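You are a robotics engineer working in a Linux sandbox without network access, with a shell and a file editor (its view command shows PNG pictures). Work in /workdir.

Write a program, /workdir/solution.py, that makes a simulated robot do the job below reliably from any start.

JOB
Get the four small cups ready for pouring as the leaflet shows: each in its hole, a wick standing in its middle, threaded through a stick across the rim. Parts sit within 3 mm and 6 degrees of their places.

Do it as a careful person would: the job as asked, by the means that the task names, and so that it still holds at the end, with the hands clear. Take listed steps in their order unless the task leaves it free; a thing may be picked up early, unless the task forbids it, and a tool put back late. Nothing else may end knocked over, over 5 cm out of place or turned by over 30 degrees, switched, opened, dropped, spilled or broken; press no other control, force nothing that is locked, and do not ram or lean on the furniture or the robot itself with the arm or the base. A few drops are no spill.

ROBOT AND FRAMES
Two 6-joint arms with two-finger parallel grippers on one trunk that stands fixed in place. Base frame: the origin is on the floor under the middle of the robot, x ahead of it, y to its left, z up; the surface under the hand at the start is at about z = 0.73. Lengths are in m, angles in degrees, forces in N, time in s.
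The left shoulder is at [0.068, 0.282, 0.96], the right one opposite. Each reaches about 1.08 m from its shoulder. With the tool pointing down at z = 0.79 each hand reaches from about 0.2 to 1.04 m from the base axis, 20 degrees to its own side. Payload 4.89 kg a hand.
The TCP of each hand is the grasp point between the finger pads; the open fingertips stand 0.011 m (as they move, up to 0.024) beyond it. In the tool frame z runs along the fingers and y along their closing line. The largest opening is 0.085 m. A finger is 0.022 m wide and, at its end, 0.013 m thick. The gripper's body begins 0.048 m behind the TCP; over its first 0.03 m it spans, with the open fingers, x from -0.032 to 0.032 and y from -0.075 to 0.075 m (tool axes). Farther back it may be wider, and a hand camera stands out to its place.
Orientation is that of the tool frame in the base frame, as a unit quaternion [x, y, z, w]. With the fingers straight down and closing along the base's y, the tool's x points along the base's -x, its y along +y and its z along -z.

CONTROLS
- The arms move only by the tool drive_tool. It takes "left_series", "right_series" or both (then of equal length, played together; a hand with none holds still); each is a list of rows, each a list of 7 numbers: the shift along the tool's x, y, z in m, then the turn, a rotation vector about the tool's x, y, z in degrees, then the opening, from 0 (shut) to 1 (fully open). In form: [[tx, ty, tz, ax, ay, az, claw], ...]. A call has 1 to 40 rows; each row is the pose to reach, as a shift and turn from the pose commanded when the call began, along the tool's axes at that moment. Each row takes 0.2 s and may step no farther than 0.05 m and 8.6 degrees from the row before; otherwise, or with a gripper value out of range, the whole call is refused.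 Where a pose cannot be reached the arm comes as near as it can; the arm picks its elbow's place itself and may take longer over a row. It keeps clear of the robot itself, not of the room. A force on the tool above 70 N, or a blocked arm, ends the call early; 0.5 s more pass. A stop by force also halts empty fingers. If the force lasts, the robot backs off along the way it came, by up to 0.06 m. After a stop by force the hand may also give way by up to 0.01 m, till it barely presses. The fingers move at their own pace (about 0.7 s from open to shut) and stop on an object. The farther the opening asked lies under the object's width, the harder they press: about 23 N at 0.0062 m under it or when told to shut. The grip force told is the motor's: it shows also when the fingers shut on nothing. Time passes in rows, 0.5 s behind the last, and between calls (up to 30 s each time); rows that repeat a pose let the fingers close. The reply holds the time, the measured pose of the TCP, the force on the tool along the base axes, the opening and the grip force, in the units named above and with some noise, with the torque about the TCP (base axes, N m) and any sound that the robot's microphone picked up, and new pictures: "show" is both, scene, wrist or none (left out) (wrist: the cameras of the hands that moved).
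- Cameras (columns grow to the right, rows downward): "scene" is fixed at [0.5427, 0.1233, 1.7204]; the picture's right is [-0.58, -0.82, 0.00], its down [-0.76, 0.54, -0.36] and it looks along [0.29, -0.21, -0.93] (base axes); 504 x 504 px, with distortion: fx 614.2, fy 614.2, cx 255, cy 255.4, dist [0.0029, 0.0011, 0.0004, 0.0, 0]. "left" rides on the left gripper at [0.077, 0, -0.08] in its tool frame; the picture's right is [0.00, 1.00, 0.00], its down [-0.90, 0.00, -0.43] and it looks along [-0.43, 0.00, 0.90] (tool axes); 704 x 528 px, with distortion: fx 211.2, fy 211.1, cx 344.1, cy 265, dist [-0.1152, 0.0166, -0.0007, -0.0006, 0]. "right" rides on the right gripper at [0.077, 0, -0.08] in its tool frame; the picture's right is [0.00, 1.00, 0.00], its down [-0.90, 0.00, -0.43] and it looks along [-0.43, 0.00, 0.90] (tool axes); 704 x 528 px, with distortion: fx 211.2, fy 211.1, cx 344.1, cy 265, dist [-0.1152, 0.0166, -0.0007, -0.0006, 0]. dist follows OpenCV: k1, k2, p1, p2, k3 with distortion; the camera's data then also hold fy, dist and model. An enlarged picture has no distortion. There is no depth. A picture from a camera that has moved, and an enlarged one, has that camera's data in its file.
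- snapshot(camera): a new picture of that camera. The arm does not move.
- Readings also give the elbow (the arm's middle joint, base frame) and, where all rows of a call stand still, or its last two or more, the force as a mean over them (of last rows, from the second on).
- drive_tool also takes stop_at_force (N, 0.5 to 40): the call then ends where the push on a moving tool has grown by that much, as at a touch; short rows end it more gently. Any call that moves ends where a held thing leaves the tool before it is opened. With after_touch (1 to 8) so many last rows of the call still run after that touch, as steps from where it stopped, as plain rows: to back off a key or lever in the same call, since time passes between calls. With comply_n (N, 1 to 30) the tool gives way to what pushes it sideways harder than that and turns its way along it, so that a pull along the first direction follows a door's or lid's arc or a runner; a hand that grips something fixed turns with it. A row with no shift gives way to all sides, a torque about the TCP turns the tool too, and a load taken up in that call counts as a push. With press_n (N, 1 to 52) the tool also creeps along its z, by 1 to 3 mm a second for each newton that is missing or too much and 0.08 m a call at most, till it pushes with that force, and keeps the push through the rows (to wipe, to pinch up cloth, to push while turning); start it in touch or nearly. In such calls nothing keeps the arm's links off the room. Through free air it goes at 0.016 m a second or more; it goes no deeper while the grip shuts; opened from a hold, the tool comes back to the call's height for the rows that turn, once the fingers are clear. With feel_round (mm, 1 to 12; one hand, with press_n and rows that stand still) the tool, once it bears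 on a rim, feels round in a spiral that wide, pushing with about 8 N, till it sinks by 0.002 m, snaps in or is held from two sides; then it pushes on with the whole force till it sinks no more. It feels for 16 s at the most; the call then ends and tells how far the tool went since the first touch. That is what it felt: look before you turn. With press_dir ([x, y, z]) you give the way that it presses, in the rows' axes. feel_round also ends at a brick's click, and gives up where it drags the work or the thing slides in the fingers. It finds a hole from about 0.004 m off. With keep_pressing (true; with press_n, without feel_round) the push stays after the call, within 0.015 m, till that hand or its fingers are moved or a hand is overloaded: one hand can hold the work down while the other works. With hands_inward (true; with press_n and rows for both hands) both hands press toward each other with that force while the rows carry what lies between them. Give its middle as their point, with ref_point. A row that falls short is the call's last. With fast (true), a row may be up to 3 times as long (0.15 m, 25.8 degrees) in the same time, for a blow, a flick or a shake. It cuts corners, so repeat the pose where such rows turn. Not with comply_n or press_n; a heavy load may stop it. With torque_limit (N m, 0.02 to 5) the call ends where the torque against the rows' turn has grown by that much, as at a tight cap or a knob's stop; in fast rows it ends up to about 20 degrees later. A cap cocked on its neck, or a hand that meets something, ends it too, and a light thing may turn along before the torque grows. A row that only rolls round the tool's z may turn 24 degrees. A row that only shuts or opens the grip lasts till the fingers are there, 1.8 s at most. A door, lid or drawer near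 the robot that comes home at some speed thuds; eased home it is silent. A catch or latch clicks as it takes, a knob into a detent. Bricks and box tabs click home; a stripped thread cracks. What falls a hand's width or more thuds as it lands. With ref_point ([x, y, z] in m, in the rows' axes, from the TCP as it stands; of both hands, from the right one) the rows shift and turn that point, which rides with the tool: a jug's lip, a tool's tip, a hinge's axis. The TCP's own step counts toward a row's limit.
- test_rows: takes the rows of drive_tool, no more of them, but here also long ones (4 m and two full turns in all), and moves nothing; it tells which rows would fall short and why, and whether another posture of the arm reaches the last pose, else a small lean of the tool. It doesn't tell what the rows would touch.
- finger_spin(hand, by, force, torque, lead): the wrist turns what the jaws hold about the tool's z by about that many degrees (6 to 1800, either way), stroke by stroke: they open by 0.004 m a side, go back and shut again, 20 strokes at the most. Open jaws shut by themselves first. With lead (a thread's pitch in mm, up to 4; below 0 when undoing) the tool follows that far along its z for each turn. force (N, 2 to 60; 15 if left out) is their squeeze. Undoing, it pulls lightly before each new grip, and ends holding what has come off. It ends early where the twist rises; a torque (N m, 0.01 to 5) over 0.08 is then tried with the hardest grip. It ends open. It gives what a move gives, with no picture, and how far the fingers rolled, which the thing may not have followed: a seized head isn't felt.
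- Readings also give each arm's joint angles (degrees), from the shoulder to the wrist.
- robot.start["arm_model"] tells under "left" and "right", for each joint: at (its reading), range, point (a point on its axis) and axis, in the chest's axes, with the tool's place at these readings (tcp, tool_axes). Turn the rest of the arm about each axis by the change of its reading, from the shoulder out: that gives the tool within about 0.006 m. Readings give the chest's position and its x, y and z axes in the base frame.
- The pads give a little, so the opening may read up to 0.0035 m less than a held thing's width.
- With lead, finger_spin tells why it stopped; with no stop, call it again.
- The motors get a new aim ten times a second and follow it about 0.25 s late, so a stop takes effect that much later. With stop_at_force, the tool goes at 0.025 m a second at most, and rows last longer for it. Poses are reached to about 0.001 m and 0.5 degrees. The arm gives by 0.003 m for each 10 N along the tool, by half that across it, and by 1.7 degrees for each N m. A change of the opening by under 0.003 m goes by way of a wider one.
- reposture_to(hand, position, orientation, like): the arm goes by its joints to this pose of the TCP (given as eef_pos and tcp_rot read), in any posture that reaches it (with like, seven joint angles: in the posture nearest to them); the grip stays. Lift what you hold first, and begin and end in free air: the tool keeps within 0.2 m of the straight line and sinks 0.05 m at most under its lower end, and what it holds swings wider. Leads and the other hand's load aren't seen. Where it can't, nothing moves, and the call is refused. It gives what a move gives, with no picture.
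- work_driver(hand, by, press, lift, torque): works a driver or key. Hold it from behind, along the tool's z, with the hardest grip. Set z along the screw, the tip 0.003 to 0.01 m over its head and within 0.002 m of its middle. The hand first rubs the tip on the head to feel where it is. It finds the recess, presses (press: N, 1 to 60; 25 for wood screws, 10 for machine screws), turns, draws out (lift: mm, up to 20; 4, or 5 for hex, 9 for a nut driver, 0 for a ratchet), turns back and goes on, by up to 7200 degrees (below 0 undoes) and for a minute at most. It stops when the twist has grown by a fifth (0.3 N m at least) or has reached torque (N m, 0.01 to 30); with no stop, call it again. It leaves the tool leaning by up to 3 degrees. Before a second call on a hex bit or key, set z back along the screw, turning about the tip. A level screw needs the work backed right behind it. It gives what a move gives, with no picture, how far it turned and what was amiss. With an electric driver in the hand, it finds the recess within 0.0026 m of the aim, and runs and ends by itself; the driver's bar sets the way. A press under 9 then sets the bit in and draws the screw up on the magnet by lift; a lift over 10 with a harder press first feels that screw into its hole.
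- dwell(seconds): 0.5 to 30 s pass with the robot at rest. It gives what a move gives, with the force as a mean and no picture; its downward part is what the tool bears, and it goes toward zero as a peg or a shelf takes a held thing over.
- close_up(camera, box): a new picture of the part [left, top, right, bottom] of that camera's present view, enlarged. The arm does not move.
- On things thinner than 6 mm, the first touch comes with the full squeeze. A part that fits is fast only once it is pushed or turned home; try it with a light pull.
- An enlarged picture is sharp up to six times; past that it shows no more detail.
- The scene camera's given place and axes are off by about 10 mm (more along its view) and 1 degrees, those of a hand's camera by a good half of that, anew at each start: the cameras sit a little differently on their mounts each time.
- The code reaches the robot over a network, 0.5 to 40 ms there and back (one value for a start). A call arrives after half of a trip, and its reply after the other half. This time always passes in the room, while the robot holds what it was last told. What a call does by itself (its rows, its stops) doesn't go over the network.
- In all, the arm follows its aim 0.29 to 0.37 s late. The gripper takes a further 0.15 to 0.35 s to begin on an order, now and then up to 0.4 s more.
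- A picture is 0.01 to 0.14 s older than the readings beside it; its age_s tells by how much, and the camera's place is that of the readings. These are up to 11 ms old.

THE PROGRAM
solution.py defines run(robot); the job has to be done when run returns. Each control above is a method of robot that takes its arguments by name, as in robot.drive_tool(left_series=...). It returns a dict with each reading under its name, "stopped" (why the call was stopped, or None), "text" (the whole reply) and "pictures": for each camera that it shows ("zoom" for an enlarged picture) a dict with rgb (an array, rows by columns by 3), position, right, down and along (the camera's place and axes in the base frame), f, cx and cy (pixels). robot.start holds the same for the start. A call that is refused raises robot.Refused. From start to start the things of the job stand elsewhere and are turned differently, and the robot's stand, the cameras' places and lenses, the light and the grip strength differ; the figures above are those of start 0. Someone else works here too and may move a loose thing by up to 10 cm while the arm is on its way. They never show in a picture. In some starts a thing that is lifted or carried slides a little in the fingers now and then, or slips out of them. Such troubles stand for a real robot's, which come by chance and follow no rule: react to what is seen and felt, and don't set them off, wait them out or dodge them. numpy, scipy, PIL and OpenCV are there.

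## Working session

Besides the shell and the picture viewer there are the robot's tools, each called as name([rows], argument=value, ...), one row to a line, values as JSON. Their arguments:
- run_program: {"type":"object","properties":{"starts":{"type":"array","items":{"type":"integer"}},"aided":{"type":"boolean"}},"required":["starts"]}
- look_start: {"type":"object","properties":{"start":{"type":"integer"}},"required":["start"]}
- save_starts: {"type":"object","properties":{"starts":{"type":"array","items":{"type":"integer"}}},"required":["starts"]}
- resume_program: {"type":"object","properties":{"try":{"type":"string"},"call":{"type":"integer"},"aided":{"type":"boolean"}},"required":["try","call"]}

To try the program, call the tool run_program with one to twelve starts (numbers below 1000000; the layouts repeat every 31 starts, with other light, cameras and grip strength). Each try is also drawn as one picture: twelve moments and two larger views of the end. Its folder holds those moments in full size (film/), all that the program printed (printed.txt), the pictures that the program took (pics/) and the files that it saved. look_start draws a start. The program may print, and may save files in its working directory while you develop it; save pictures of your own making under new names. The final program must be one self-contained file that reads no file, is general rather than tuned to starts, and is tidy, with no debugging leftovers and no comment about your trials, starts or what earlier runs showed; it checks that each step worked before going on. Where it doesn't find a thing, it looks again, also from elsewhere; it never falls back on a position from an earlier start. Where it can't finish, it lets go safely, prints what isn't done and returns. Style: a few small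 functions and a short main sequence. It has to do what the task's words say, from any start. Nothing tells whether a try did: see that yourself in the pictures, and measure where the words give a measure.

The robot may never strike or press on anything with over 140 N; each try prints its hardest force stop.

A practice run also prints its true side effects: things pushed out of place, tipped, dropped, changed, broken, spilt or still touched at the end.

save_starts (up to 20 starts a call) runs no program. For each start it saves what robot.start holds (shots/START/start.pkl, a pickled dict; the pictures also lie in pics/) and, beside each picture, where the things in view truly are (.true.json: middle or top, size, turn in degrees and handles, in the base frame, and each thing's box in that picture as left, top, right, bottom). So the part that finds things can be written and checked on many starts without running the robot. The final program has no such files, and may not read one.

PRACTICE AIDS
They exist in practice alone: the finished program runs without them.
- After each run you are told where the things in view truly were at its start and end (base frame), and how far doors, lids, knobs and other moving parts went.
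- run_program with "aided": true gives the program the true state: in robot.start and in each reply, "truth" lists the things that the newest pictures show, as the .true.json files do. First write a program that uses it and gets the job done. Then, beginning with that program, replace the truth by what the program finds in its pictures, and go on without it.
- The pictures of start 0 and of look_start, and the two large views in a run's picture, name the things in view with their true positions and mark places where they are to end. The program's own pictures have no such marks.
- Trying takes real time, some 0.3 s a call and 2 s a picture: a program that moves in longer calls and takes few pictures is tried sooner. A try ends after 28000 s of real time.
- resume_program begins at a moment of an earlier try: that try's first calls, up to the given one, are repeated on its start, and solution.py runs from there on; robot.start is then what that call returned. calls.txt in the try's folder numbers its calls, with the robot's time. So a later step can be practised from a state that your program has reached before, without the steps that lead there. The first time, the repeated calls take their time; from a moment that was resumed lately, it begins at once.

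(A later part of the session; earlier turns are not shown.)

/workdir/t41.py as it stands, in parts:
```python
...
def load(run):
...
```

View /workdir/runs/034_start1047/film.png

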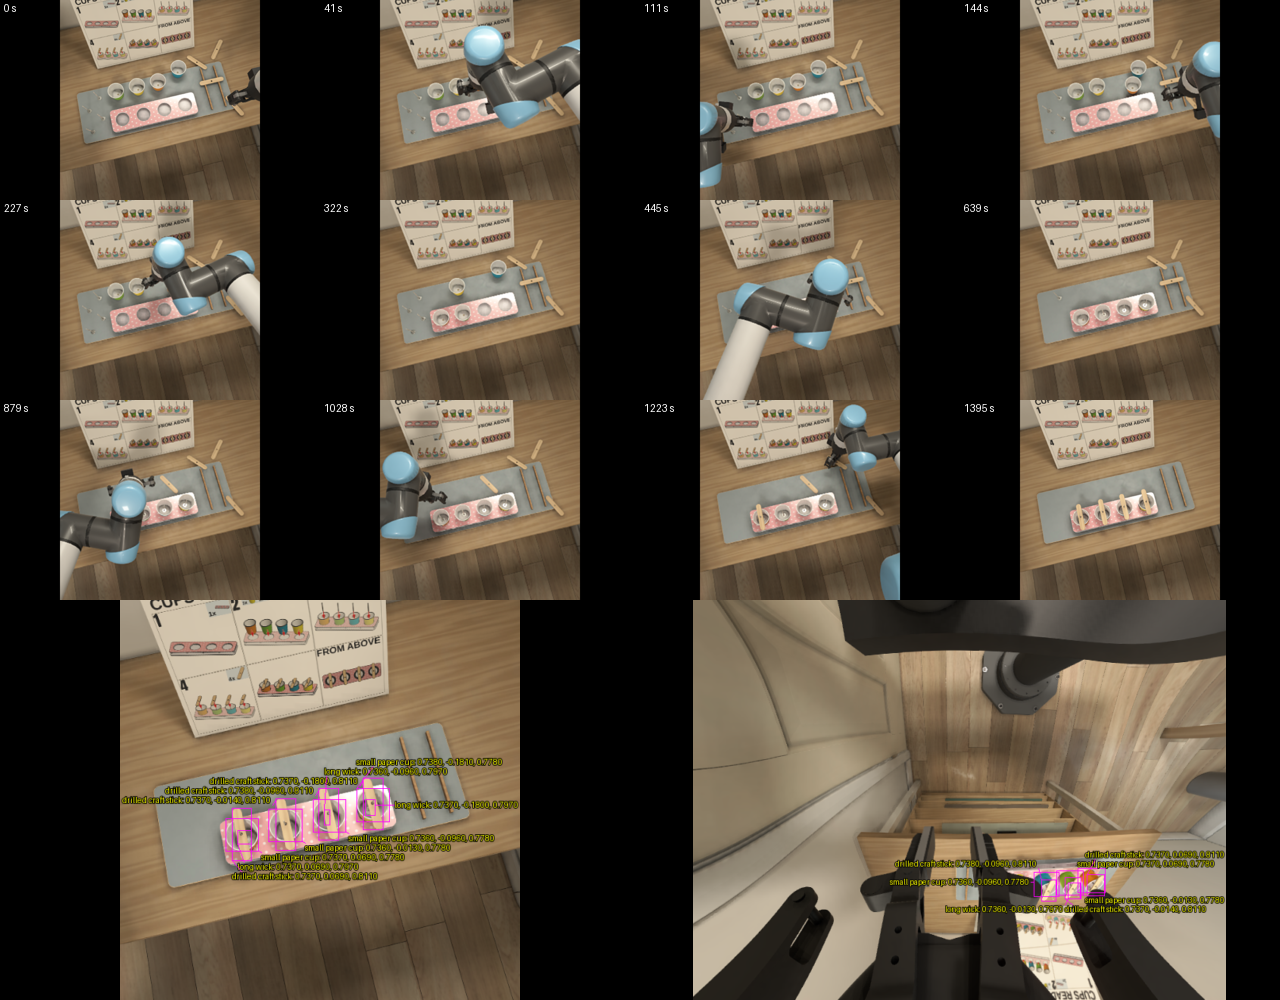

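run_program(starts=[1054,1055,1056,1057,1058,1059,1060])

```text
start 1054: the program ran to its end; ended at 811 s after 437 calls; force stops 0; side effects: none; picture: runs/035_start1054/film.png
truly, at the start (base frame, m): small paper cup middle [0.895, -0.046, 0.77], turned 0.0 degrees; long wick middle [0.77, 0.245, 0.784], turned 0.0 degrees; drilled craft stick middle [0.705, -0.357, 0.732], turned 101.0 degrees; small paper cup middle [0.895, 0.12, 0.77], turned 40.0 degrees; long wick middle [0.813, 0.197, 0.784], turned 0.0 degrees; drilled craft stick middle [0.803, -0.332, 0.736], turned 0.0 degrees; small paper cup middle [0.895, -0.129, 0.77], turned 80.0 degrees; long wick middle [0.856, 0.245, 0.784], turned 0.0 degrees; drilled craft stick middle [0.999, -0.315, 0.732], turned -118.0 degrees; small paper cup middle [0.895, 0.037, 0.77], turned 120.0 degrees; long wick middle [0.899, 0.197, 0.784], turned 0.0 degrees; drilled craft stick middle [0.958, -0.215, 0.738], turned -39.0 degrees; polka dot cup holder middle [0.787, -0.005, 0.753], turned -90.0 degrees; cup board middle [0.835, -0.02, 0.74], turned -90.0 degrees
truly, at the end (base frame, m): small paper cup middle [0.787, 0.119, 0.778], turned 1.0 degrees; long wick middle [0.787, 0.119, 0.797], turned 3.0 degrees; drilled craft stick middle [0.788, 0.12, 0.811], turned 180.0 degrees; small paper cup middle [0.786, 0.036, 0.778], turned 43.0 degrees; long wick middle [0.787, -0.046, 0.797], turned -12.0 degrees; drilled craft stick middle [0.787, -0.13, 0.811], turned 0.0 degrees; small paper cup middle [0.786, -0.047, 0.778], turned 95.0 degrees; long wick middle [0.788, 0.036, 0.797], turned -12.0 degrees; drilled craft stick middle [0.788, -0.046, 0.811], turned 180.0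 degrees; small paper cup middle [0.788, -0.13, 0.778], turned 123.0 degrees; long wick middle [0.787, -0.13, 0.797], turned -12.0 degrees; drilled craft stick middle [0.787, 0.037, 0.811], turned 1.0 degrees; door middle [0.1, -0.672, 0.999], turned to 0.0 degrees (shut 0.0, open 100.0)
truly, parts that move: door turns from 0 (shut) to 100 (open) degrees: 0 at the start, 0 to 0 on the way, 0 at the end

start 1055: the program ran to its end; ended at 826 s after 445 calls; force stops 0; side effects: none; picture: runs/035_start1055/film.png
truly, at the start (base frame, m): small paper cup middle [0.929, -0.094, 0.761], turned 177.0 degrees; long wick middle [0.72, 0.195, 0.784], turned 0.0 degrees; drilled craft stick middle [0.658, -0.361, 0.737], turned -116.0 degrees; small paper cup middle [0.845, 0.07, 0.77], turned 40.0 degrees; long wick middle [0.763, 0.147, 0.784], turned 0.0 degrees; drilled craft stick middle [0.769, -0.389, 0.732], turned 178.0 degrees; small paper cup middle [0.92, -0.242, 0.761], turned -103.0 degrees; long wick middle [0.806, 0.195, 0.784], turned 0.0 degrees; drilled craft stick middle [0.809, -0.31, 0.752], turned -90.0 degrees; small paper cup middle [0.845, -0.013, 0.77], turned 120.0 degrees; long wick middle [0.849, 0.147, 0.784], turned 0.0 degrees; drilled craft stick middle [0.934, -0.38, 0.732], turned -133.0 degrees; polka dot cup holder middle [0.737, -0.055, 0.753], turned -90.0 degrees; cup board middle [0.785, -0.07, 0.74], turned -90.0 degrees
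truly, at the end (base frame, m): small paper cup middle [0.737, 0.069, 0.778], turned -169.0 degrees; long wick middle [0.737, -0.18, 0.797], turned -26.0 degrees; drilled craft stick middle [0.737, 0.068, 0.811], turned -180.0 degrees; small paper cup middle [0.736, -0.013, 0.778], turned 41.0 degrees; long wick middle [0.737, 0.069, 0.797], turned -12.0 degrees; drilled craft stick middle [0.737, -0.181, 0.811], turned -180.0 degrees; small paper cup middle [0.737, -0.097, 0.778], turned -91.0 degrees; long wick middle [0.737, -0.013, 0.797], turned -11.0 degrees; drilled craft stick middle [0.736, -0.096, 0.811], turned -180.0 degrees; small paper cup middle [0.737, -0.181, 0.778], turned 120.0 degrees; long wick middle [0.736, -0.096, 0.797], turned -12.0 degrees; drilled craft stick middle [0.737, -0.014, 0.811], turned -180.0 degrees

start 1056: the program ran to its end; ended at 996 s after 512 calls; force stops 0; side effects: none; picture: runs/035_start1056/film.png
truly, at the start (base frame, m): small paper cup middle [0.93, -0.136, 0.761], turned 0.0 degrees; long wick middle [0.72, 0.245, 0.784], turned 0.0 degrees; drilled craft stick middle [0.635, -0.249, 0.732], turned -85.0 degrees; small paper cup middle [0.845, 0.12, 0.77], turned 40.0 degrees; long wick middle [0.763, 0.197, 0.784], turned 0.0 degrees; drilled craft stick middle [0.761, -0.26, 0.752], turned -90.0 degrees; small paper cup middle [0.947, -0.276, 0.761], turned 113.0 degrees; long wick middle [0.806, 0.245, 0.784], turned 0.0 degrees; drilled craft stick middle [0.756, -0.353, 0.736], turned -36.0 degrees; small paper cup middle [0.841, 0.014, 0.77], turned 144.0 degrees; long wick middle [0.849, 0.197, 0.784], turned 0.0 degrees; drilled craft stick middle [0.857, -0.26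, 0.752], turned -90.0 degrees; polka dot cup holder middle [0.737, -0.005, 0.753], turned -90.0 degrees; cup board middle [0.785, -0.02, 0.74], turned -90.0 degrees
truly, at the end (base frame, m): small paper cup middle [0.737, 0.119, 0.778], turned -46.0 degrees; long wick middle [0.736, -0.13, 0.797], turned -27.0 degrees; drilled craft stick middle [0.736, -0.13, 0.811], turned 0.0 degrees; small paper cup middle [0.737, 0.037, 0.778], turned 23.0 degrees; long wick middle [0.737, 0.037, 0.797], turned -12.0 degrees; drilled craft stick middle [0.736, -0.046, 0.811], turned -180.0 degrees; small paper cup middle [0.737, -0.047, 0.778], turned 37.0 degrees; long wick middle [0.737, -0.047, 0.797], turned -13.0 degrees; drilled craft stick middle [0.736, 0.12, 0.811], turned 0.0 degrees; small paper cup middle [0.736, -0.129, 0.778], turned 130.0 degrees; long wick middle [0.737, 0.12, 0.797], turned -12.0 degrees; drilled craft stick middle [0.736, 0.036, 0.811], turned 180.0 degrees; door middle [0.05, -0.672, 0.999], turned to 0.0 degrees (shut 0.0, open 100.0)
truly, parts that move: door turns from 0 (shut) to 100 (open) degrees: 0 at the start, 0 to 0 on the way, 0 at the end
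Looking again: the right hand was stopped: stopped in row 9 (right hand): the held thing left the tool; the commanded pose is now the measured one.

start 1057: the program ran to its end; ended at 1000 s after 530 calls; force stops 0; side effects: none; picture: runs/035_start1057/film.png
truly, at the start (base frame, m): small paper cup middle [0.845, -0.146, 0.77], turned 0.0 degrees; long wick middle [0.72, 0.145, 0.784], turned 0.0 degrees; drilled craft stick middle [0.654, -0.399, 0.737], turned 47.0 degrees; small paper cup middle [0.845, 0.02, 0.77], turned 40.0 degrees; long wick middle [0.763, 0.097, 0.784], turned 0.0 degrees; drilled craft stick middle [0.839, -0.273, 0.74], turned -94.0 degrees; small paper cup middle [0.918, -0.235, 0.761], turned 23.0 degrees; long wick middle [0.806, 0.145, 0.784], turned 0.0 degrees; drilled craft stick middle [0.73, -0.456, 0.737], turned -70.0 degrees; small paper cup middle [0.845, -0.063, 0.77], turned 120.0 degrees; long wick middle [0.849, 0.097, 0.784], turned 0.0 degrees; drilled craft stick middle [0.929, -0.437, 0.732], turned 78.0 degrees; polka dot cup holder middle [0.737, -0.105, 0.753], turned -90.0 degrees; cup board middle [0.785, -0.12, 0.74], turned -90.0 degrees
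truly, at the end (base frame, m): small paper cup middle [0.736, 0.019, 0.778], turned 4.0 degrees; long wick middle [0.737, -0.23, 0.797], turned -4.0 degrees; drilled craft stick middle [0.736, 0.019, 0.811], turned 0.0 degrees; small paper cup middle [0.736, -0.063, 0.778], turned 68.0 degrees; long wick middle [0.737, -0.063, 0.797], turned -12.0 degrees; drilled craft stick middle [0.737, -0.229, 0.811], turned 180.0 degrees; small paper cup middle [0.736, -0.147, 0.778], turned 38.0 degrees; long wick middle [0.736, -0.147, 0.797], turned -27.0 degrees; drilled craft stick middle [0.736, -0.062, 0.811], turned 0.0 degrees; small paper cup middle [0.737, -0.229, 0.778], turned 107.0 degrees; long wick middle [0.736, 0.019, 0.797], turned -12.0 degrees; drilled craft stick middle [0.737, -0.148, 0.811], turned 0.0 degrees
Looking again: the green cup is not where it was.

start 1058: the program ran to its end; ended at 887 s after 453 calls; force stops 0; side effects: none; picture: runs/035_start1058/film.png
truly, at the start (base frame, m): small paper cup middle [0.895, -0.047, 0.77], turned 0.0 degrees; long wick middle [0.77, 0.245, 0.784], turned 0.0 degrees; drilled craft stick middle [0.724, -0.245, 0.739], turned -113.0 degrees; small paper cup middle [0.895, 0.12, 0.77], turned 40.0 degrees; long wick middle [0.813, 0.197, 0.784], turned 0.0 degrees; drilled craft stick middle [0.784, -0.33, 0.739], turned -138.0 degrees; small paper cup middle [0.895, -0.13, 0.77], turned 80.0 degrees; long wick middle [0.856, 0.245, 0.784], turned 0.0 degrees; drilled craft stick middle [0.942, -0.208, 0.74], turned -179.0 degrees; small paper cup middle [0.895, 0.037, 0.77], turned 120.0 degrees; long wick middle [0.899, 0.197, 0.784], turned 0.0 degrees; drilled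 craft stick middle [0.946, -0.321, 0.737], turned 89.0 degrees; polka dot cup holder middle [0.787, -0.005, 0.753], turned -90.0 degrees; cup board middle [0.835, -0.02, 0.74], turned -90.0 degrees
truly, at the end (base frame, m): small paper cup middle [0.787, 0.119, 0.778], turned 1.0 degrees; long wick middle [0.787, 0.119, 0.797], turned -12.0 degrees; drilled craft stick middle [0.786, 0.037, 0.811], turned 180.0 degrees; small paper cup middle [0.786, 0.036, 0.778], turned 41.0 degrees; long wick middle [0.787, -0.046, 0.797], turned -12.0 degrees; drilled craft stick middle [0.788, 0.12, 0.811], turned -180.0 degrees; small paper cup middle [0.787, -0.047, 0.778], turned 96.0 degrees; long wick middle [0.787, -0.13, 0.797], turned -13.0 degrees; drilled craft stick middle [0.787, -0.048, 0.811], turned 180.0 degrees; small paper cup middle [0.786, -0.129, 0.778], turned 120.0 degrees; long wick middle [0.786, 0.036, 0.797], turned -12.0 degrees; drilled craft stick middle [0.786, -0.13, 0.811], turned 180.0 degrees; door middle [0.1, -0.672, 0.999], turned to 0.0 degrees (shut 0.0, open 100.0)
truly, parts that move: door turns from 0 (shut) to 100 (open) degrees: 0 at the start, 0 to 0 on the way, 0 at the end
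Looking again: the right hand was stopped: stopped in row 6 (right hand): the held thing left the tool; the commanded pose is now the measured one.

start 1059: the program ran to its end; ended at 3701 s after 1691 calls; force stops 0; side effects: none; picture: runs/035_start1059/film.png
truly, at the start (base frame, m): small paper cup middle [0.916, -0.107, 0.761], turned 1.0 degrees; long wick middle [0.72, 0.195, 0.784], turned 0.0 degrees; drilled craft stick middle [0.668, -0.427, 0.732], turned -49.0 degrees; small paper cup middle [0.845, 0.07, 0.77], turned 40.0 degrees; long wick middle [0.763, 0.147, 0.784], turned 0.0 degrees; drilled craft stick middle [0.79, -0.368, 0.74], turned 160.0 degrees; small paper cup middle [0.944, -0.355, 0.761], turned -123.0 degrees; long wick middle [0.806, 0.195, 0.784], turned 0.0 degrees; drilled craft stick middle [0.869, -0.392, 0.738], turned -90.0 degrees; small paper cup middle [0.845, -0.013, 0.77], turned 120.0 degrees; long wick middle [0.849, 0.147, 0.784], turned 0.0 degrees; drilled craft stick middle [0.896, -0.182, 0.739], turned 158.0 degrees; polka dot cup holder middle [0.737, -0.055, 0.753], turned -90.0 degrees; cup board middle [0.785, -0.07, 0.74], turned -90.0 degrees
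truly, at the end (base frame, m): small paper cup middle [0.737, 0.07, 0.778], turned 16.0 degrees; long wick middle [0.734, -0.181, 0.797], turned -8.0 degrees; drilled craft stick middle [0.668, -0.427, 0.732], turned -49.0 degrees; small paper cup middle [0.736, -0.013, 0.778], turned 12.0 degrees; long wick middle [0.736, -0.013, 0.797], turned -12.0 degrees; drilled craft stick middle [0.79, -0.368, 0.74], turned 160.0 degrees; small paper cup middle [0.737, -0.096, 0.778], turned -95.0 degrees; long wick middle [0.737, -0.096, 0.797], turned -7.0 degrees; drilled craft stick middle [0.869, -0.392, 0.738], turned -90.0 degrees; small paper cup middle [0.737, -0.18, 0.778], turned 107.0 degrees; long wick middle [0.737, 0.069, 0.797], turned -12.0 degrees; drilled craft stick middle [0.896, -0.182, 0.739], turned 158.0 degrees
Looking again: the green cup is not where it was.
Looking again: the wick is not in the fingers as it was.
Looking again: the way down for the wick is blocked.
Looking again: the way down for the wick is blocked.
Looking again: the way down for the wick is blocked.
Looking again: no wick is found that can be taken.
Looking again: no wick is found that can be taken.
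Looking again: no wick is found that can be taken.
Looking again: no wick is found that can be taken.
Looking again: no wick is found that can be taken.
Looking again: no wick is found that can be taken.
Looking again: no wick is found that can be taken.
Looking again: no wick is found that can be taken.
Looking again: the right hand was stopped: stopped in row 10 (right hand): the held thing left the tool; the commanded pose is now the measured one.
Looking again: no wick is found that can be taken.
Giving up: no wick is found that can be taken.
Not done: the stick at the orange cup's hole.
Not done: the stick at the green cup's hole.
Not done: the stick at the blue cup's hole.
Not done: the wick at the yellow cup's hole.
Not done: the stick at the yellow cup's hole.

start 1060: the program ran to its end; ended at 842 s after 461 calls; force stops 0; side effects: none; picture: runs/035_start1060/film.png
truly, at the start (base frame, m): small paper cup middle [0.845, -0.146, 0.77], turned 0.0 degrees; long wick middle [0.72, 0.145, 0.784], turned 0.0 degrees; drilled craft stick middle [0.713, -0.36, 0.752], turned -90.0 degrees; small paper cup middle [0.845, 0.02, 0.77], turned 40.0 degrees; long wick middle [0.763, 0.097, 0.784], turned 0.0 degrees; drilled craft stick middle [0.95, -0.36, 0.732], turned -130.0 degrees; small paper cup middle [0.888, -0.242, 0.77], turned -17.0 degrees; long wick middle [0.806, 0.145, 0.784], turned 0.0 degrees; drilled craft stick middle [0.685, -0.347, 0.74], turned 81.0 degrees; small paper cup middle [0.886, -0.069, 0.77], turned 10.0 degrees; long wick middle [0.849, 0.097, 0.784], turned 0.0 degrees; drilled craft stick middle [0.859, -0.438, 0.739], turned 66.0 degrees; polka dot cup holder middle [0.737, -0.105, 0.753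], turned -90.0 degrees; cup board middle [0.785, -0.12, 0.74], turned -90.0 degrees
truly, at the end (base frame, m): small paper cup middle [0.736, 0.019, 0.778], turned 16.0 degrees; long wick middle [0.736, 0.02, 0.797], turned -10.0 degrees; drilled craft stick middle [0.737, 0.02, 0.811], turned 179.0 degrees; small paper cup middle [0.736, -0.063, 0.778], turned 42.0 degrees; long wick middle [0.736, -0.23, 0.797], turned -12.0 degrees; drilled craft stick middle [0.736, -0.064, 0.811], turned -180.0 degrees; small paper cup middle [0.738, -0.146, 0.778], turned 1.0 degrees; long wick middle [0.737, -0.146, 0.797], turned -19.0 degrees; drilled craft stick middle [0.737, -0.23, 0.811], turned 0.0 degrees; small paper cup middle [0.737, -0.23, 0.778], turned 9.0 degrees; long wick middle [0.735, -0.064, 0.797], turned -6.0 degrees; drilled craft stick middle [0.738, -0.147, 0.811], turned 0.0 degrees
Looking again: the right hand was stopped: stopped in row 8 (right hand): the held thing left the tool; the commanded pose is now the measured one.
```

```bash
cd /workdir; python3 - <<'E'
import json,glob,os,numpy as np
run='035_start1059'
fs=sorted(glob.glob(f'runs/{run}/pics/*_zoom.json'),key=lambda f:int(os.path.basename(f).split('_')[0]))
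num=lambda f:int(os.path.basename(f).split('_')[0])
out=[]
for f in fs:
    j=json.load(open(f));n=num(f)
    if n<330: continue
    if j['f']<400: s='s'
    else: s=' %d:%d,%d,%d '%(n,*np.round(np.array(j['position'])*1000))
    out.append(s)
print(''.join(out)[:7000])
E
cat fr.py t32.py
```

```text
ssssss 344:735,175,951  346:756,252,952  348:717,208,950  350:689,133,952  352:777,130,952  354:802,207,954 ssssssssssssssssssssssss 410:720,218,920  415:720,217,1016  425:686,54,981  427:719,124,984  430:725,40,982  432:683,-27,984  434:732,-42,984  436:684,-105,982  438:717,-106,977  440:664,-167,976 ssssssssssss 468:600,-206,951  470:564,-133,951  473:719,208,952  475:689,134,952  478:776,130,952  480:802,205,954 ssssssssssssssssssssssss 536:600,-96,938  541:601,-95,1039  551:685,51,982  553:722,123,982  555:725,40,984  557:682,-27,984  559:730,-41,983  561:682,-104,984  563:716,-106,977  566:663,-166,974 ssssssssssss 595:716,207,951  597:689,135,951  600:597,-206,951  602:565,-133,952  605:800,206,951  607:775,131,951 ssssssssssssssssssssssss 662:668,172,903  668:669,172,999  679:686,52,982  681:722,124,985  683:727,41,982  685:682,-26,982  687:731,-41,982  689:684,-104,982  691:716,-106,976  693:663,-167,977 ssssssssssss 722:802,205,950  724:776,130,949  727:593,-280,949  729:566,-204,952  731:600,-206,951  733:564,-134,950 ssssssssssssssssssssssss 789:778,167,936  794:777,167,1027  797:671,109,988  803:684,51,984  805:722,124,984  808:591,-166,926  813:590,-165,1026  816:670,26,987  823:727,40,984  825:684,-27,983  828:591,-85,927  835:592,-84,1027  838:670,-57,988  848:682,-104,981  850:731,-39,982  854:686,50,983  856:721,123,986  858:726,39,985  860:684,-28,984  862:732,-42,984  864:681,-106,984  866:717,-105,976  868:662,-166,977 ssssssssssssssssssssssssssssssssssss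 949:731,15,981  951:682,79,982  953:683,1,982  955:724,-68,982  957:684,-78,983  959:717,-151,983  961:686,-155,984  963:713,-229,984 ssssssssssssssssssssssssssssssssssss 1043:682,52,985  1046:719,124,984  1048:726,41,984  1050:684,-26,983  1052:730,-39,983  1054:682,-105,983  1056:715,-106,976  1058:662,-167,975 ssssssssssssssssssssssssssssssssssss 1138:727,14,982  1140:682,77,982  1142:683,0,982  1144:724,-70,982  1146:686,-78,983  1148:719,-152,981  1150:684,-155,982  1152:713,-231,983 ssssssssssssssssssssssssssssssssssss 1232:683,53,982  1235:722,123,983  1237:728,41,982  1239:686,-27,984  1241:730,-41,984  1243:684,-106,981  1245:716,-108,976  1247:663,-166,977 ssssssssssssssssssssssssssssssssssss 1327:729,15,981  1329:682,80,983  1331:683,1,984  1333:724,-70,981  1335:684,-79,983  1337:718,-150,982  1339:687,-155,982  1341:714,-230,983 ssssssssssssssssssssssssssssssssssss 1421:685,54,983  1423:720,125,983  1425:727,42,984  1427:684,-26,984  1429:731,-41,983  1431:680,-106,983  1433:715,-107,975  1435:664,-168,976 ssssssssssssssssssssssssssssssssssss 1516:732,12,982  1518:683,79,982  1520:684,0,983  1522:725,-69,983  1524:683,-78,981  1526:719,-150,982  1528:686,-154,983  1530:713,-231,983 ssssssssssss 1558:687,-239,962  1560:658,-164,962  1563:660,-198,947  1574:727,13,983  1576:681,80,982  1578:682,0,981  1580:724,-68,981  1582:685,-77,984  1584:719,-150,982  1586:687,-154,983  1588:714,-230,982 ssssssssssssssssssssssssssssssssssss 1668:720,123,983  1670:686,51,982  1672:728,41,984  1674:683,-26,983  1676:732,-42,982  1678:683,-105,983  1680:715,-107,976  1682:664,-167,976 ssssssssssssssssssssssssssssssssssss
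# replay pictures of a final-build run
from dv import *
import json,os
class Pics:
    def __init__(s,run):
        s.run=run;s.hands={k:FH(k) for k in('left','right')}
    def view(s,n,side,width=0.028):
        f=f'/workdir/runs/{s.run}/pics/{n:03d}_zoom'
        p=json.load(open(f+'.json'));p['rgb']=cv2.imread(f+'.png')[:,:,::-1].copy()
        axes=Rotation.from_matrix(np.c_[p['right'],p['down'],p['along']])
        cam=shift(*p['position'])@turn(*axes.as_rotvec(degrees=True))
        h=s.hands[side];h.width=width
        v=View(p,h,cam@inverse(CAMERA_MOUNT));v.rgb=p['rgb'];v.index=n;v.e={};return v
from fr import *
P=Pics('029_start1014')
b=Bench.__new__(Bench);b.hands=list(P.hands.values());b.holder,b.board,b.leaflet=Holder(),Board(),Leaflet();b.loose=[];b.stations=[{} for _ in range(4)];b.at_work=None
for side,ks in(('left',(6,9,11,14)),('right',(18,20,23,25))):
    V=[P.view(k,side,0.085) for k in ks];h=P.hands[side]
    b.holder.pose=shift(0.737,-0.005,0.767)
    pose=calibrate(h,b.holder,V);print(side,pp(pose),support(b.holder,pose,V),h.mount_error[:3,3]*1000,rotation_vector(h.mount_error));h.hp=pose
def insp(side,ks,index,kinds):
    V=[P.view(k,side) for k in ks];b.holder.pose=P.hands[side].hp;b.loose=[];b.stations=[{} for _ in range(4)]
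    seat=b.place_for(Cup,index)
    T=[(Cup('blue') if k is Cup else k()) for k in kinds]
    for t in T: t.pose=seat@shift(z=t.rise)
    b.loose=list(T)
    relocate(b,b.holder,V,LEVEL);seat2=b.place_for(Cup,index)
    print(side,ks,'holder moved',(seat2-seat)[:3,3]*1000)
    for t in sorted(T,key=lambda t:not isinstance(t,Stick)):
        level = shift(*t.position[:2], seat[2, 3] + t.rise)
        s1=measure(b,t,V,[level],LEVEL);s2=measure(b,t,V,t.jolted,t.slack)
        ok=relocate_at(b,t,V,seat)
        print('  ',t.name,ok,'%.2f %.2f'%(s1[0],s2[0]),(t.middle-seat2[:3,3])*1000,pp(t.pose))
    return V,T
if __name__=='__main__':
    ims=[]
    for side,ks,kinds in(('right',(378,380),(Cup,Wick)),('right',(390,392),KINDS),('right',(428,430),(Cup,Wick)),('right',(456,458),KINDS),('right',(499,501),(Cup,Wick)),('right',(522,524),(Cup,Wick))):
      for side in ('left','right'):
        V,T=insp(side,ks,2,kinds)
```

View /workdir/runs/035_start1059/film.png

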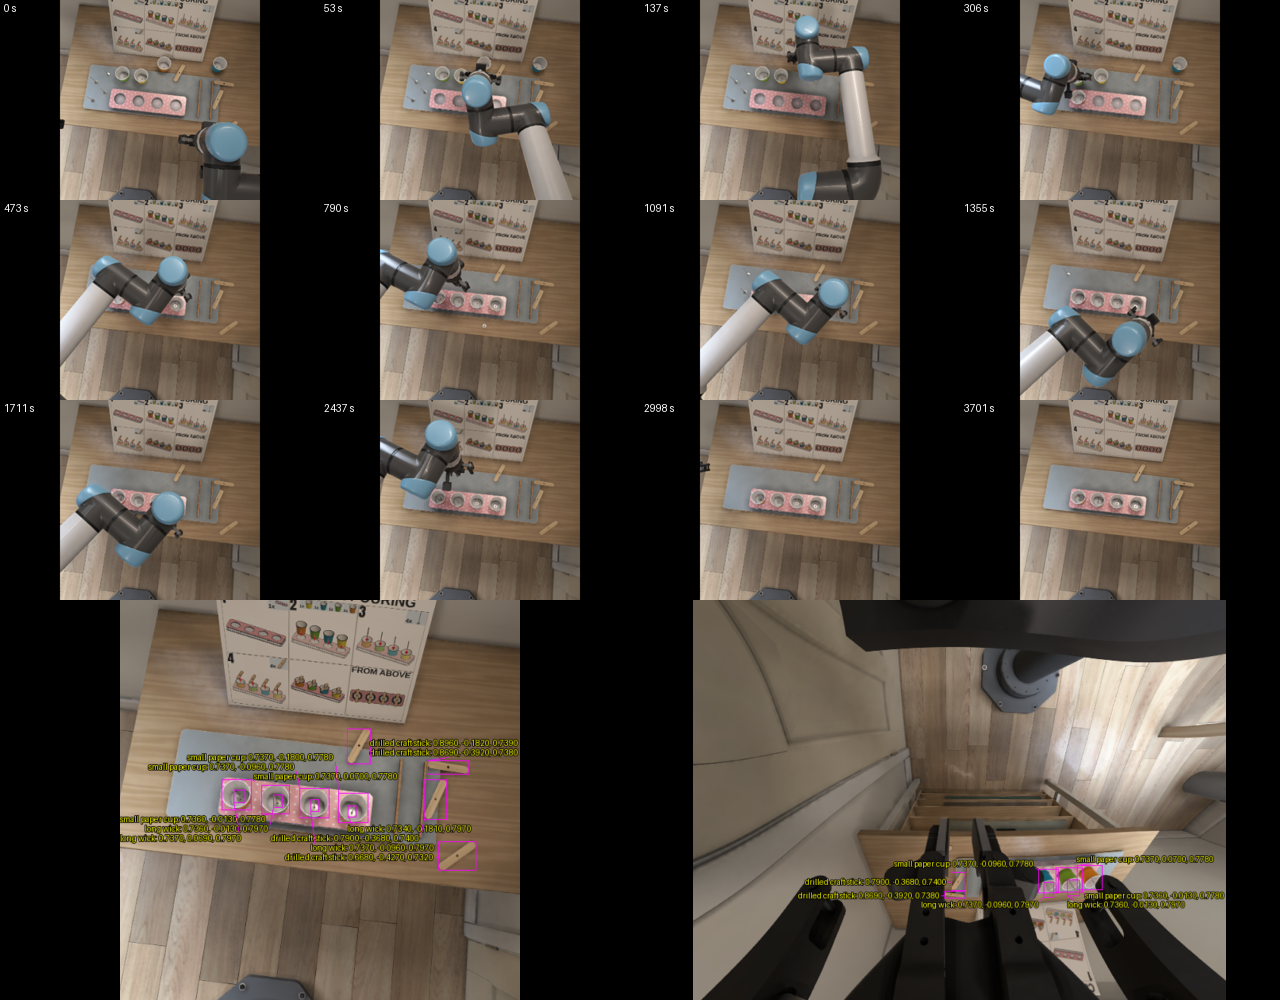

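```bash
cd /workdir && ls && cmp solution.py final_b.py && wc -l src/*.py
```

```text
a0.txt
a1.txt
base.py
bg
build.sh
cal
chk33.py
dev.py
dev_collect.py
dims.py
dv.py
e1.py
e2.py
e3.py
e4.py
e5.py
e6.py
e7.py
e8.py
e9.py
ed.py
endpics.py
ev.sh
exp1.py
explore.py
final_a.py
final_b.py
fr.py
leaflets.json
lg.py
lg.sh
mc1.txt
mont.py
o1.txt
o2.txt
pics
pv.py
runs
shots
solution.py
src
src_v1
src_v2
src_v3
src_v4
src_v5
src_v6
src_v7
src_v8
start0
stop1.py
t1.py
t10.py
t11.py
t12.py
t13.py
t14.py
t15.py
t16.py
t17.py
t18.py
t19.py
t2.py
t20.py
t21.py
t22.py
t23.py
t24.py
t25.py
t26.py
t27.py
t28.py
t29.py
t3.py
t30.py
t31.py
t32.py
t33.py
t34.py
t35.py
t36.py
t37.py
t38.py
t39.py
t4.py
t40.py
t41.py
t42.py
t43.py
t44.py
t5.py
t6.py
t7.py
t8.py
t9.py
t_b.py
t_cal.py
t_cal2.py
tab.py
tp.py
tq.py
v
x_cup.py
x_drag.py
x_drop.py
x_reach.py
x_search.py
  313 src/10_base.py
  217 src/20_view.py
  312 src/30_things.py
  147 src/40_find.py
  379 src/50_bench.py
  177 src/60_plan.py
  235 src/70_do.py
 1780 total
```

```bash
cd /workdir && cat src/50_bench.py
```

```text
# ---------------------------------------------------------------- the bench

KINDS = (Cup, Wick, Stick)
CUP_ORDER = ("orange", "green", "blue", "yellow")
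SURFACE_AT_START = 0.73
FREE_AIR = 0.127
ROOM_TO_THE_RIGHT = 0.64
SEARCH_SPOTS = ((0.76, 0.0), (0.8, -0.12), (0.7, 0.12), (0.62, -0.05), (0.85, 0.2))
SWEEP_OFFSETS = ((0, 0), (-0.11, 0.02), (0.04, 0.05), (-0.05, -0.06))


class Bench:
    """What is known of the table and the things on it. A station holds the things that are settled at one hole."""

    def __init__(self, robot):
        self.hands = [Hand(robot, side) for side in ("left", "right")]
        self.holder, self.board, self.leaflet = Holder(), Board(), Leaflet()
        self.loose, self.stations = [], [{} for _ in CUP_ORDER]
        self.at_work, self.sweep_offsets, self.failed_grips = None, itertools.cycle(SWEEP_OFFSETS), []

    @property
    def table(self):
        return SURFACE_AT_START if self.holder.pose is None else self.holder.position[2] - Holder.height - Board.height

    @property
    def things(self):
        return self.loose + [thing for station in self.stations for thing in station.values()]

    def lacking(self, kind):
        """The stations that still lack a kind of thing."""
        return [index for index, station in enumerate(self.stations) if kind not in station]

    def place_for(self, kind, index):
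        """Where a kind of thing belongs at a station, given what stands there already."""
        place = self.holder.pose @ Holder.holes[index] @ shift(z=kind.rise - Holder.hole_depth)
        if kind is Wick:
            place[:2, 3] = (place[:2, 3] + self.stations[index][Cup].position[:2]) / 2
        if kind is Stick:
            place[:2, 3] = apply(self.stations[index][Wick].pose, Wick.length * UP)[:2]
        return place

    def near(self, index):
        """The loose things at a station."""
        return [thing for thing in self.loose if apart(shift(*thing.middle), self.place_for(Cup, index)) < 0.03]

    def missing(self, kind):
        """How many things of a kind are not accounted for."""
        return len(self.stations) - sum(isinstance(thing, kind) for thing in self.things)

    def grips(self, thing):
        """The grips for a thing, cheapest first; each failure makes a grip dearer, so that another is tried."""
        return sorted((grip._replace(cost=grip.cost + 0.5 * sum(grip.tool is other.tool for other in self.failed_grips))
                       for grip in thing.grips), key=lambda grip: grip.cost)

    def over_ground(self, points):
        return min(points[:, 2].min() - self.table, self.board.clearance(points).min())

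    def room(self, tool, width, spared):
        """How much room the gripper has at a pose and on its way out of it. Fingertips may graze the ground."""
        points = apply(tool, gripper_points(width))
        ground = min(self.over_ground(points + 0.004 * UP), 0.004 + 4 * self.over_ground(points))
        if ground <= 0:
            return ground
        swept = (points + np.outer([0, 0.012, 0.03, 0.06], way_out(tool))[:, None]).reshape(-1, 3)
        swept = swept[swept[:, 2] < self.table + FREE_AIR]
        near = [thing for thing in self.things if thing not in spared and apart(thing.pose, tool) < 0.2]
        return min(ground, self.leaflet.clearance(points).min() - 0.004,
                   *(thing.clearance(swept).min(initial=1.0) for thing in [self.holder, *near]))

    def raised(self, tool, outline, direction=None):
        """A tool pose drawn back until an outline that rides on it hangs in the free air above all things."""
        direction = way_out(tool) if direction is None else direction
        lack = self.table + FREE_AIR - (outline @ tool[2, :3] + tool[2, 3]).min()
        return shift(*direction * max(lack, 0) / direction[2]) @ tool

    def leaflet_gap(self, hand, tool):
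        return 1.0 if self.leaflet.pose is None else self.leaflet.clearance(apply(tool, hand.outline)).min()

    def withdraw(self, hand, direction=None):
        """Take a hand up into the free air, gently at first."""
        direction = way_out(hand.commanded) if direction is None else direction
        top = self.raised(hand.commanded, hand.outline, direction)
        way = straight_way(hand.commanded, top, 0.008)
        hand.move(*way[:6], top)

    def travel(self, hand, goal, width=None):
        """Take a hand through the free air to a pose, once the other hand is out of the way."""
        if self.at_work not in (None, hand):
            self.park(self.at_work)
        self.at_work, start = hand, self.raised(hand.commanded, hand.outline)
        way = [self.raised(pose, hand.outline, UP) for pose in straight_way(start, goal, 0.038)]
        way = [shift(x=-1.3 * max(0.015 - self.leaflet_gap(hand, pose), 0)) @ pose for pose in way[:-1]]
        hand.move(start, *way, goal, width=width)

    def park(self, hand):
        self.at_work = None
        self.travel(hand, shift(*PARKING * [1, hand.sign, 1]) @ tool_frame())
        self.at_work = None

    def go_and_look(self, hand, target, distance, points, yaw=0.0, pitch=0.0):
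        """A view of points from a pose that shows a target clear of the fingers, swung forward as need be."""
        for swing in np.arange(pitch, 50, 4):
            tool = tool_frame(yaw, swing)
            sight = (tool @ turn(y=-12))[:3, 2]
            tool = placed(tool, target - distance * sight - (tool @ CAMERA_MOUNT)[:3, 3])
            tool = self.raised(tool, hand.outline, -sight)
            if hand.reaches(tool) and self.leaflet_gap(hand, tool) > 0.015:
                self.travel(hand, tool)
                return hand.photograph(points)
        raise Setback(f"the {hand.side} hand finds no place to look from")

    def screened(self, view, thing):
        """The view without what other things hide of a thing."""
        view = copy.copy(view)
        if view.hand.load not in (None, thing):
            view.hide(apply(view.tool @ view.hand.load_in_tool, view.hand.load.hull), 0.002)
        for other in self.things:
            if isinstance(other, Wick) or other is thing:
                continue
            if isinstance(other, Stick):
                view.hide(other.body - 0.003 * UP, 0.002)
            elif other.clearance(thing.middle[None])[0] < 0:
                view.hide(other.body, 0.0005, other.mouth)
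            elif thing is self.holder or (np.linalg.norm(other.middle - view.eye)
                                          < np.linalg.norm(thing.middle - view.eye)):
                view.hide(other.body, 0.001)
        return view


# ---------------------------------------------------------------- looking round

def find_holder(bench, hand, spot):
    """Look for the holder about a spot on the table."""
    area = Area((*spot, SURFACE_AT_START + Board.height + Holder.height), (0.2, 0.35), 0.002)
    view = bench.go_and_look(hand, area.centre, 0.36, area.centre + block(0.16, 0.32, 0, 0))
    model = Holder().tinted(PALE_PINK)
    starts = match_outline(view, model, area, yaws(-90, 90, 3), 3)
    share, pose = best_fit(model, starts, [view], 0.006, slack=(0.02, 0.02, 0.02, 0.03, 0.03, 0.3))
    if share < 0.25:
        raise Setback("the holder is not seen")
    bench.holder.pose = shift(*view.onto_level(pose[:3, 3], area.centre[2])) @ turn(z=heading(pose[:3, 0]))
    bench.hands[1].wall = bench.holder.position[1] - ROOM_TO_THE_RIGHT


def calibrate_camera(bench, hand):
    """Calibrate a hand's camera on the holder, seen from several sides."""
    holder, target = bench.holder, bench.holder.position + [0, hand.sign * 0.04, 0]
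    frame = target + block(0.06, 0.15, 0, 0)
    views = [bench.go_and_look(hand, target, distance, frame, hand.sign * yaw, pitch)
             for distance, yaw, pitch in ((0.22, -60, 10), (0.22, 0, 30), (0.22, 45, -10), (0.33, 0, 0))]
    results = [calibrate(hand, holder.tinted(tint), views) for tint in (PINK, BRIGHT)]
    share, hand.mount_error, pose = max(results, key=lambda result: result[0])
    hand.calibrated = share > 0.33
    if not hand.calibrated:
        hand.mount_error = np.eye(4)
        raise Setback(f"the {hand.side} camera could not be calibrated")
    holder.pose = pose


def get_bearings(bench):
    """Find the holder and calibrate both cameras on it; start over from elsewhere if that fails."""
    bench.park(bench.hands[1])
    for spot in SEARCH_SPOTS:
        try:
            find_holder(bench, bench.hands[0], spot)
            for hand in bench.hands:
                calibrate_camera(bench, hand)
            return
        except Setback as setback:
            print(f"Looking again: {setback}.")
    raise Setback("the holder was not found")


def sweep(bench, hand, offset):
    """Six views of the hand's half of the table: from above on the way out, slanting ones on the way back."""
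    middle, views = np.r_[bench.holder.position[:2] + np.multiply(offset, [1, hand.sign]), bench.table], []
    for ahead, pitch, order in ((0.06, 0, 1), (0.16, 26, -1)):
        for aside in (0.05, 0.2, 0.35)[::order]:
            target = middle + [ahead, hand.sign * aside, 0]
            views.append(bench.go_and_look(hand, target, 0.31, target + block(0.19, 0.2, 0, 0), 0, pitch))
    return views


def find_fixtures(bench, views, area):
    """Find the holder, the board and the leaflet anew in the views of a sweep, and tell whether all are known."""
    behind = Area(area.centre + [0.18, 0, 0], (0.14, area.half[1]), area.step)
    for thing, lookouts, where in ((bench.holder, views[:6:3], area.raised(Board.height + Holder.height)),
                                   (bench.board, views[:6:3], area.raised(Board.height)),
                                   (bench.leaflet, views[8::3], behind.raised(0.003))):
        share, pose = find_level(thing, lookouts, views, where)
        if share > 0.25 and (thing.pose is None or apart(pose, thing.pose) > 0.002):
            thing.pose = pose
    return bench.board.pose is not None and bench.leaflet.pose is not None


def find_fallen_wicks(bench, views, area):
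    """The wicks that have come to rest in any attitude. The print of the leaflet is left out of account."""
    views, found = [copy.copy(view) for view in views], []
    for view in views:
        view.hide(bench.leaflet.body, 0.004)
    for starts in guess_fallen_wicks(views, area, [thing for thing in bench.things if not isinstance(thing, Cup)]):
        wick = Wick(starts[0])
        screened = [bench.screened(view, wick) for view in views]
        share, pose = best_fit(wick, starts, screened, 0.003)
        if share > 0.57 and support(Tab(), pose, screened)[0] > 0.3 and pose[2, 3] < bench.holder.position[2] + 0.012:
            found.append((share, pose))
    return distinct(Wick, found, 0)


def take_stock(bench, views, area):
    """Add to the loose things what the views of a sweep show of those that are missing."""
    for colour in CUP_ORDER:
        if not any(isinstance(thing, Cup) and thing.colour == colour for thing in bench.things):
            admit(bench, find_cup(colour, views, area))
    if bench.missing(Stick):
        admit(bench, find_sticks(bench, views, area))
    if bench.missing(Wick):
        admit(bench, find_wicks(views, area))
    if bench.missing(Wick):
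        admit(bench, find_fallen_wicks(bench, views, area))


def admit(bench, things):
    """Add things that a sweep shows, unless they are known already. A wick is so thin that it takes a close look."""
    for thing in things:
        if bench.missing(type(thing)) and not any(coincide(thing, other) for other in bench.things):
            bench.loose.append(thing)
            let_rest(bench, thing)
            if isinstance(thing, Wick):
                try:
                    examine(bench, min(bench.hands, key=lambda hand: -hand.sign * thing.position[1]), thing)
                except Setback:
                    bench.loose.remove(thing)


def survey(bench):
    """Check the stations and find all other things anew; look again from elsewhere while something is missing."""
    stations = range(len(CUP_ORDER))
    bench.loose = [thing for index in stations for thing in bench.near(index)]
    for index in stations:
        if bench.stations[index] or bench.near(index):
            inspect(bench, bench.at_work, index)
    area = Area(np.r_[bench.holder.position[:2] + [0.09, -0.09], bench.table], (0.24, 0.5), 0.001)
    for offset in itertools.islice(bench.sweep_offsets, 3):
        hands = sorted(bench.hands, key=lambda hand: hand is not bench.at_work)
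        first, second = (sweep(bench, hand, offset) for hand in hands)
        views = first[:3] + second[:3] + first[3:] + second[3:]
        if find_fixtures(bench, views, area):
            take_stock(bench, views, area)
            if not any(map(bench.missing, KINDS)):
                break
    if bench.board.pose is None or bench.leaflet.pose is None:
        raise Setback("the board or the leaflet was not found")
    for index in stations:
        if not all(thing.examined for thing in bench.near(index)):
            inspect(bench, bench.at_work, index)


def bedded(bench, stick):
    """The pose in which a stick would rest on the table, the board and its rails."""
    underside = apply(stick.pose, Stick.underside)
    heights, top = np.full(len(underside), bench.table), bench.board.position[2]
    for rise, level in ((Board.height, top - 0.001), (Board.rail_size[-1], top + 0.001)):
        heights += rise * (bench.board.clearance(underside * [1, 1, 0] + level * UP) < 0)
    terms = np.insert(underside[:, :2] - underside[:, :2].mean(axis=0), 2, 1, axis=1)
    *slopes, height = linprog(UP, -terms, -heights, bounds=(None, None)).x
    normal = unit(UP - [*slopes, 0])
    level = nudged(stick.pose, np.r_[0, 0, 0, np.cross(stick.pose[:3, 2], normal)])
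    return placed(level, np.r_[stick.position[:2], height + normal[2] * Stick.thickness / 2])


def let_rest(bench, thing):
    """Take out of a measured pose the small tilt and gap that a thing at rest on the ground cannot have."""
    axis = thing.pose[:3, 2]
    if isinstance(thing, Stick):
        rest = bedded(bench, thing)
        if angle_between(axis, rest[:3, 2]) < 7 and abs(rest[2, 3] - thing.position[2]) < 0.003:
            thing.pose = rest
        return
    thing.pose = shift(*thing.position) @ (np.eye(4) if angle_between(axis, UP) < 3 else pointing(axis))
    gap = bench.over_ground(thing.body)
    if abs(gap) < 0.003:
        thing.pose = shift(z=-gap) @ thing.pose


def surroundings(points, margin):
    return (points[:, None] + block(margin, margin, 0, 0)).reshape(-1, 3)


def look_closely(bench, hand, points, yaw=None, pitch=8.0):
    """Two near views of some points, from their left and from their right."""
    middle = points.mean(axis=0)
    yaw = hand.facing(middle) if yaw is None else yaw
    across = 0.04 * turn(z=yaw)[:3, 1]
    nearer = 1 if (hand.pose[:3, 3] - middle) @ across > 0 else -1
    return [bench.go_and_look(hand, middle + side * across, 0.19, surroundings(points, 0.02), yaw, pitch)
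            for side in (nearer, -nearer)]


def measure(bench, thing, views, starts, slack):
    """The best fit of a thing to what the views show of it, as (support, pose)."""
    return best_fit(thing, starts, [bench.screened(view, thing) for view in views], 0.003, thing.plain, slack=slack)


def relocate(bench, thing, views, slack, starts=None):
    """Measure a thing that is about where it was, or at one of some other poses, and tell whether it is there."""
    share, pose = measure(bench, thing, views, [thing.pose] if starts is None else starts, slack)
    if share > thing.doubtful:
        thing.pose = pose
    return share > thing.doubtful


def examine(bench, hand, thing, starts=None):
    """Measure a loose thing from near by. What lies in the face of the leaflet is only its print."""
    points = np.concatenate([apply(pose, thing.hull) for pose in starts or [thing.pose]])
    seen = relocate(bench, thing, look_closely(bench, hand, points), thing.slack, starts or thing.jolted)
    if not seen or bench.leaflet.clearance(thing.middle[None])[0] < 0.004:
        raise Setback(f"the {thing.name} is not where it was")
    let_rest(bench, thing)
    thing.examined = True


def allow_for_dent(bench, cup, views, pose):
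    """Paper may keep a little of a squeeze, so narrow a cup as far as suits the views best."""
    def share(narrowing):
        cup.narrowing = narrowing
        return measure(bench, cup, views, [pose], LEVEL)[0]

    cup.narrowing = max((1.0, 0.98, 0.96), key=share)


def relocate_at(bench, thing, views, seat):
    """Measure a thing at a station: level at its proper height, unless another pose fits the views far better."""
    level = shift(*thing.position[:2], seat[2, 3] + thing.rise) @ turn(z=heading(thing.pose[:3, 0]))
    if isinstance(thing, Cup):
        allow_for_dent(bench, thing, views, level)
    share, pose = measure(bench, thing, views, [level], LEVEL)
    if share < thing.plain:
        other = measure(bench, thing, views, thing.jolted, thing.slack)
        share, pose = other if other[0] > share + (0.15 if isinstance(thing, Cup) else 0.08) else (share, pose)
    if share > thing.doubtful:
        thing.pose = pose
    return share > thing.doubtful


def sits_right(bench, thing, index, tolerance):
    """Whether a measured thing is in its place at a station."""
    station, seat = bench.stations[index], bench.place_for(Cup, index)
    if KINDS.index(type(thing)) != len(station) or isinstance(thing, Cup) and thing.colour != CUP_ORDER[index]:
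        return False
    if isinstance(thing, Stick):
        skew = min(angle_between(thing.pose[:3, 0], sign * seat[:3, 0]) for sign in (1, -1))
    else:
        skew = angle_between(thing.pose[:3, 2], UP)
    centres = (seat, station[Cup].pose) if isinstance(thing, Wick) else (seat,)
    return (skew < 4.5 and -0.006 < thing.position[2] - seat[2, 3] - thing.rise < 0.003
            and all(apart(shift(*thing.middle), centre) < tolerance for centre in centres))


def inspect(bench, hand, index):
    """Measure all that is at a station, and tell whether all was seen. What sits right there is settled."""
    station, seat = bench.stations[index], bench.place_for(Cup, index)
    views = look_closely(bench, hand, apply(seat, block(0.035, 0.035, 0.02, 0.08)), pitch=0)
    relocate(bench, bench.holder, views, LEVEL)
    settled = list(station.values())
    bench.loose += settled
    station.clear()
    present = sorted(bench.near(index), key=lambda thing: KINDS.index(type(thing)))
    for thing in sorted(present, key=lambda thing: not isinstance(thing, Stick)):
        thing.examined = relocate_at(bench, thing, views, seat)
        if not thing.examined:
            bench.loose.remove(thing)
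    for thing in present:
        if thing.examined and sits_right(bench, thing, index, 0.0029 if thing in settled else thing.tolerance):
            bench.loose.remove(thing)
            station[type(thing)] = thing
    return all(thing.examined for thing in present)
```

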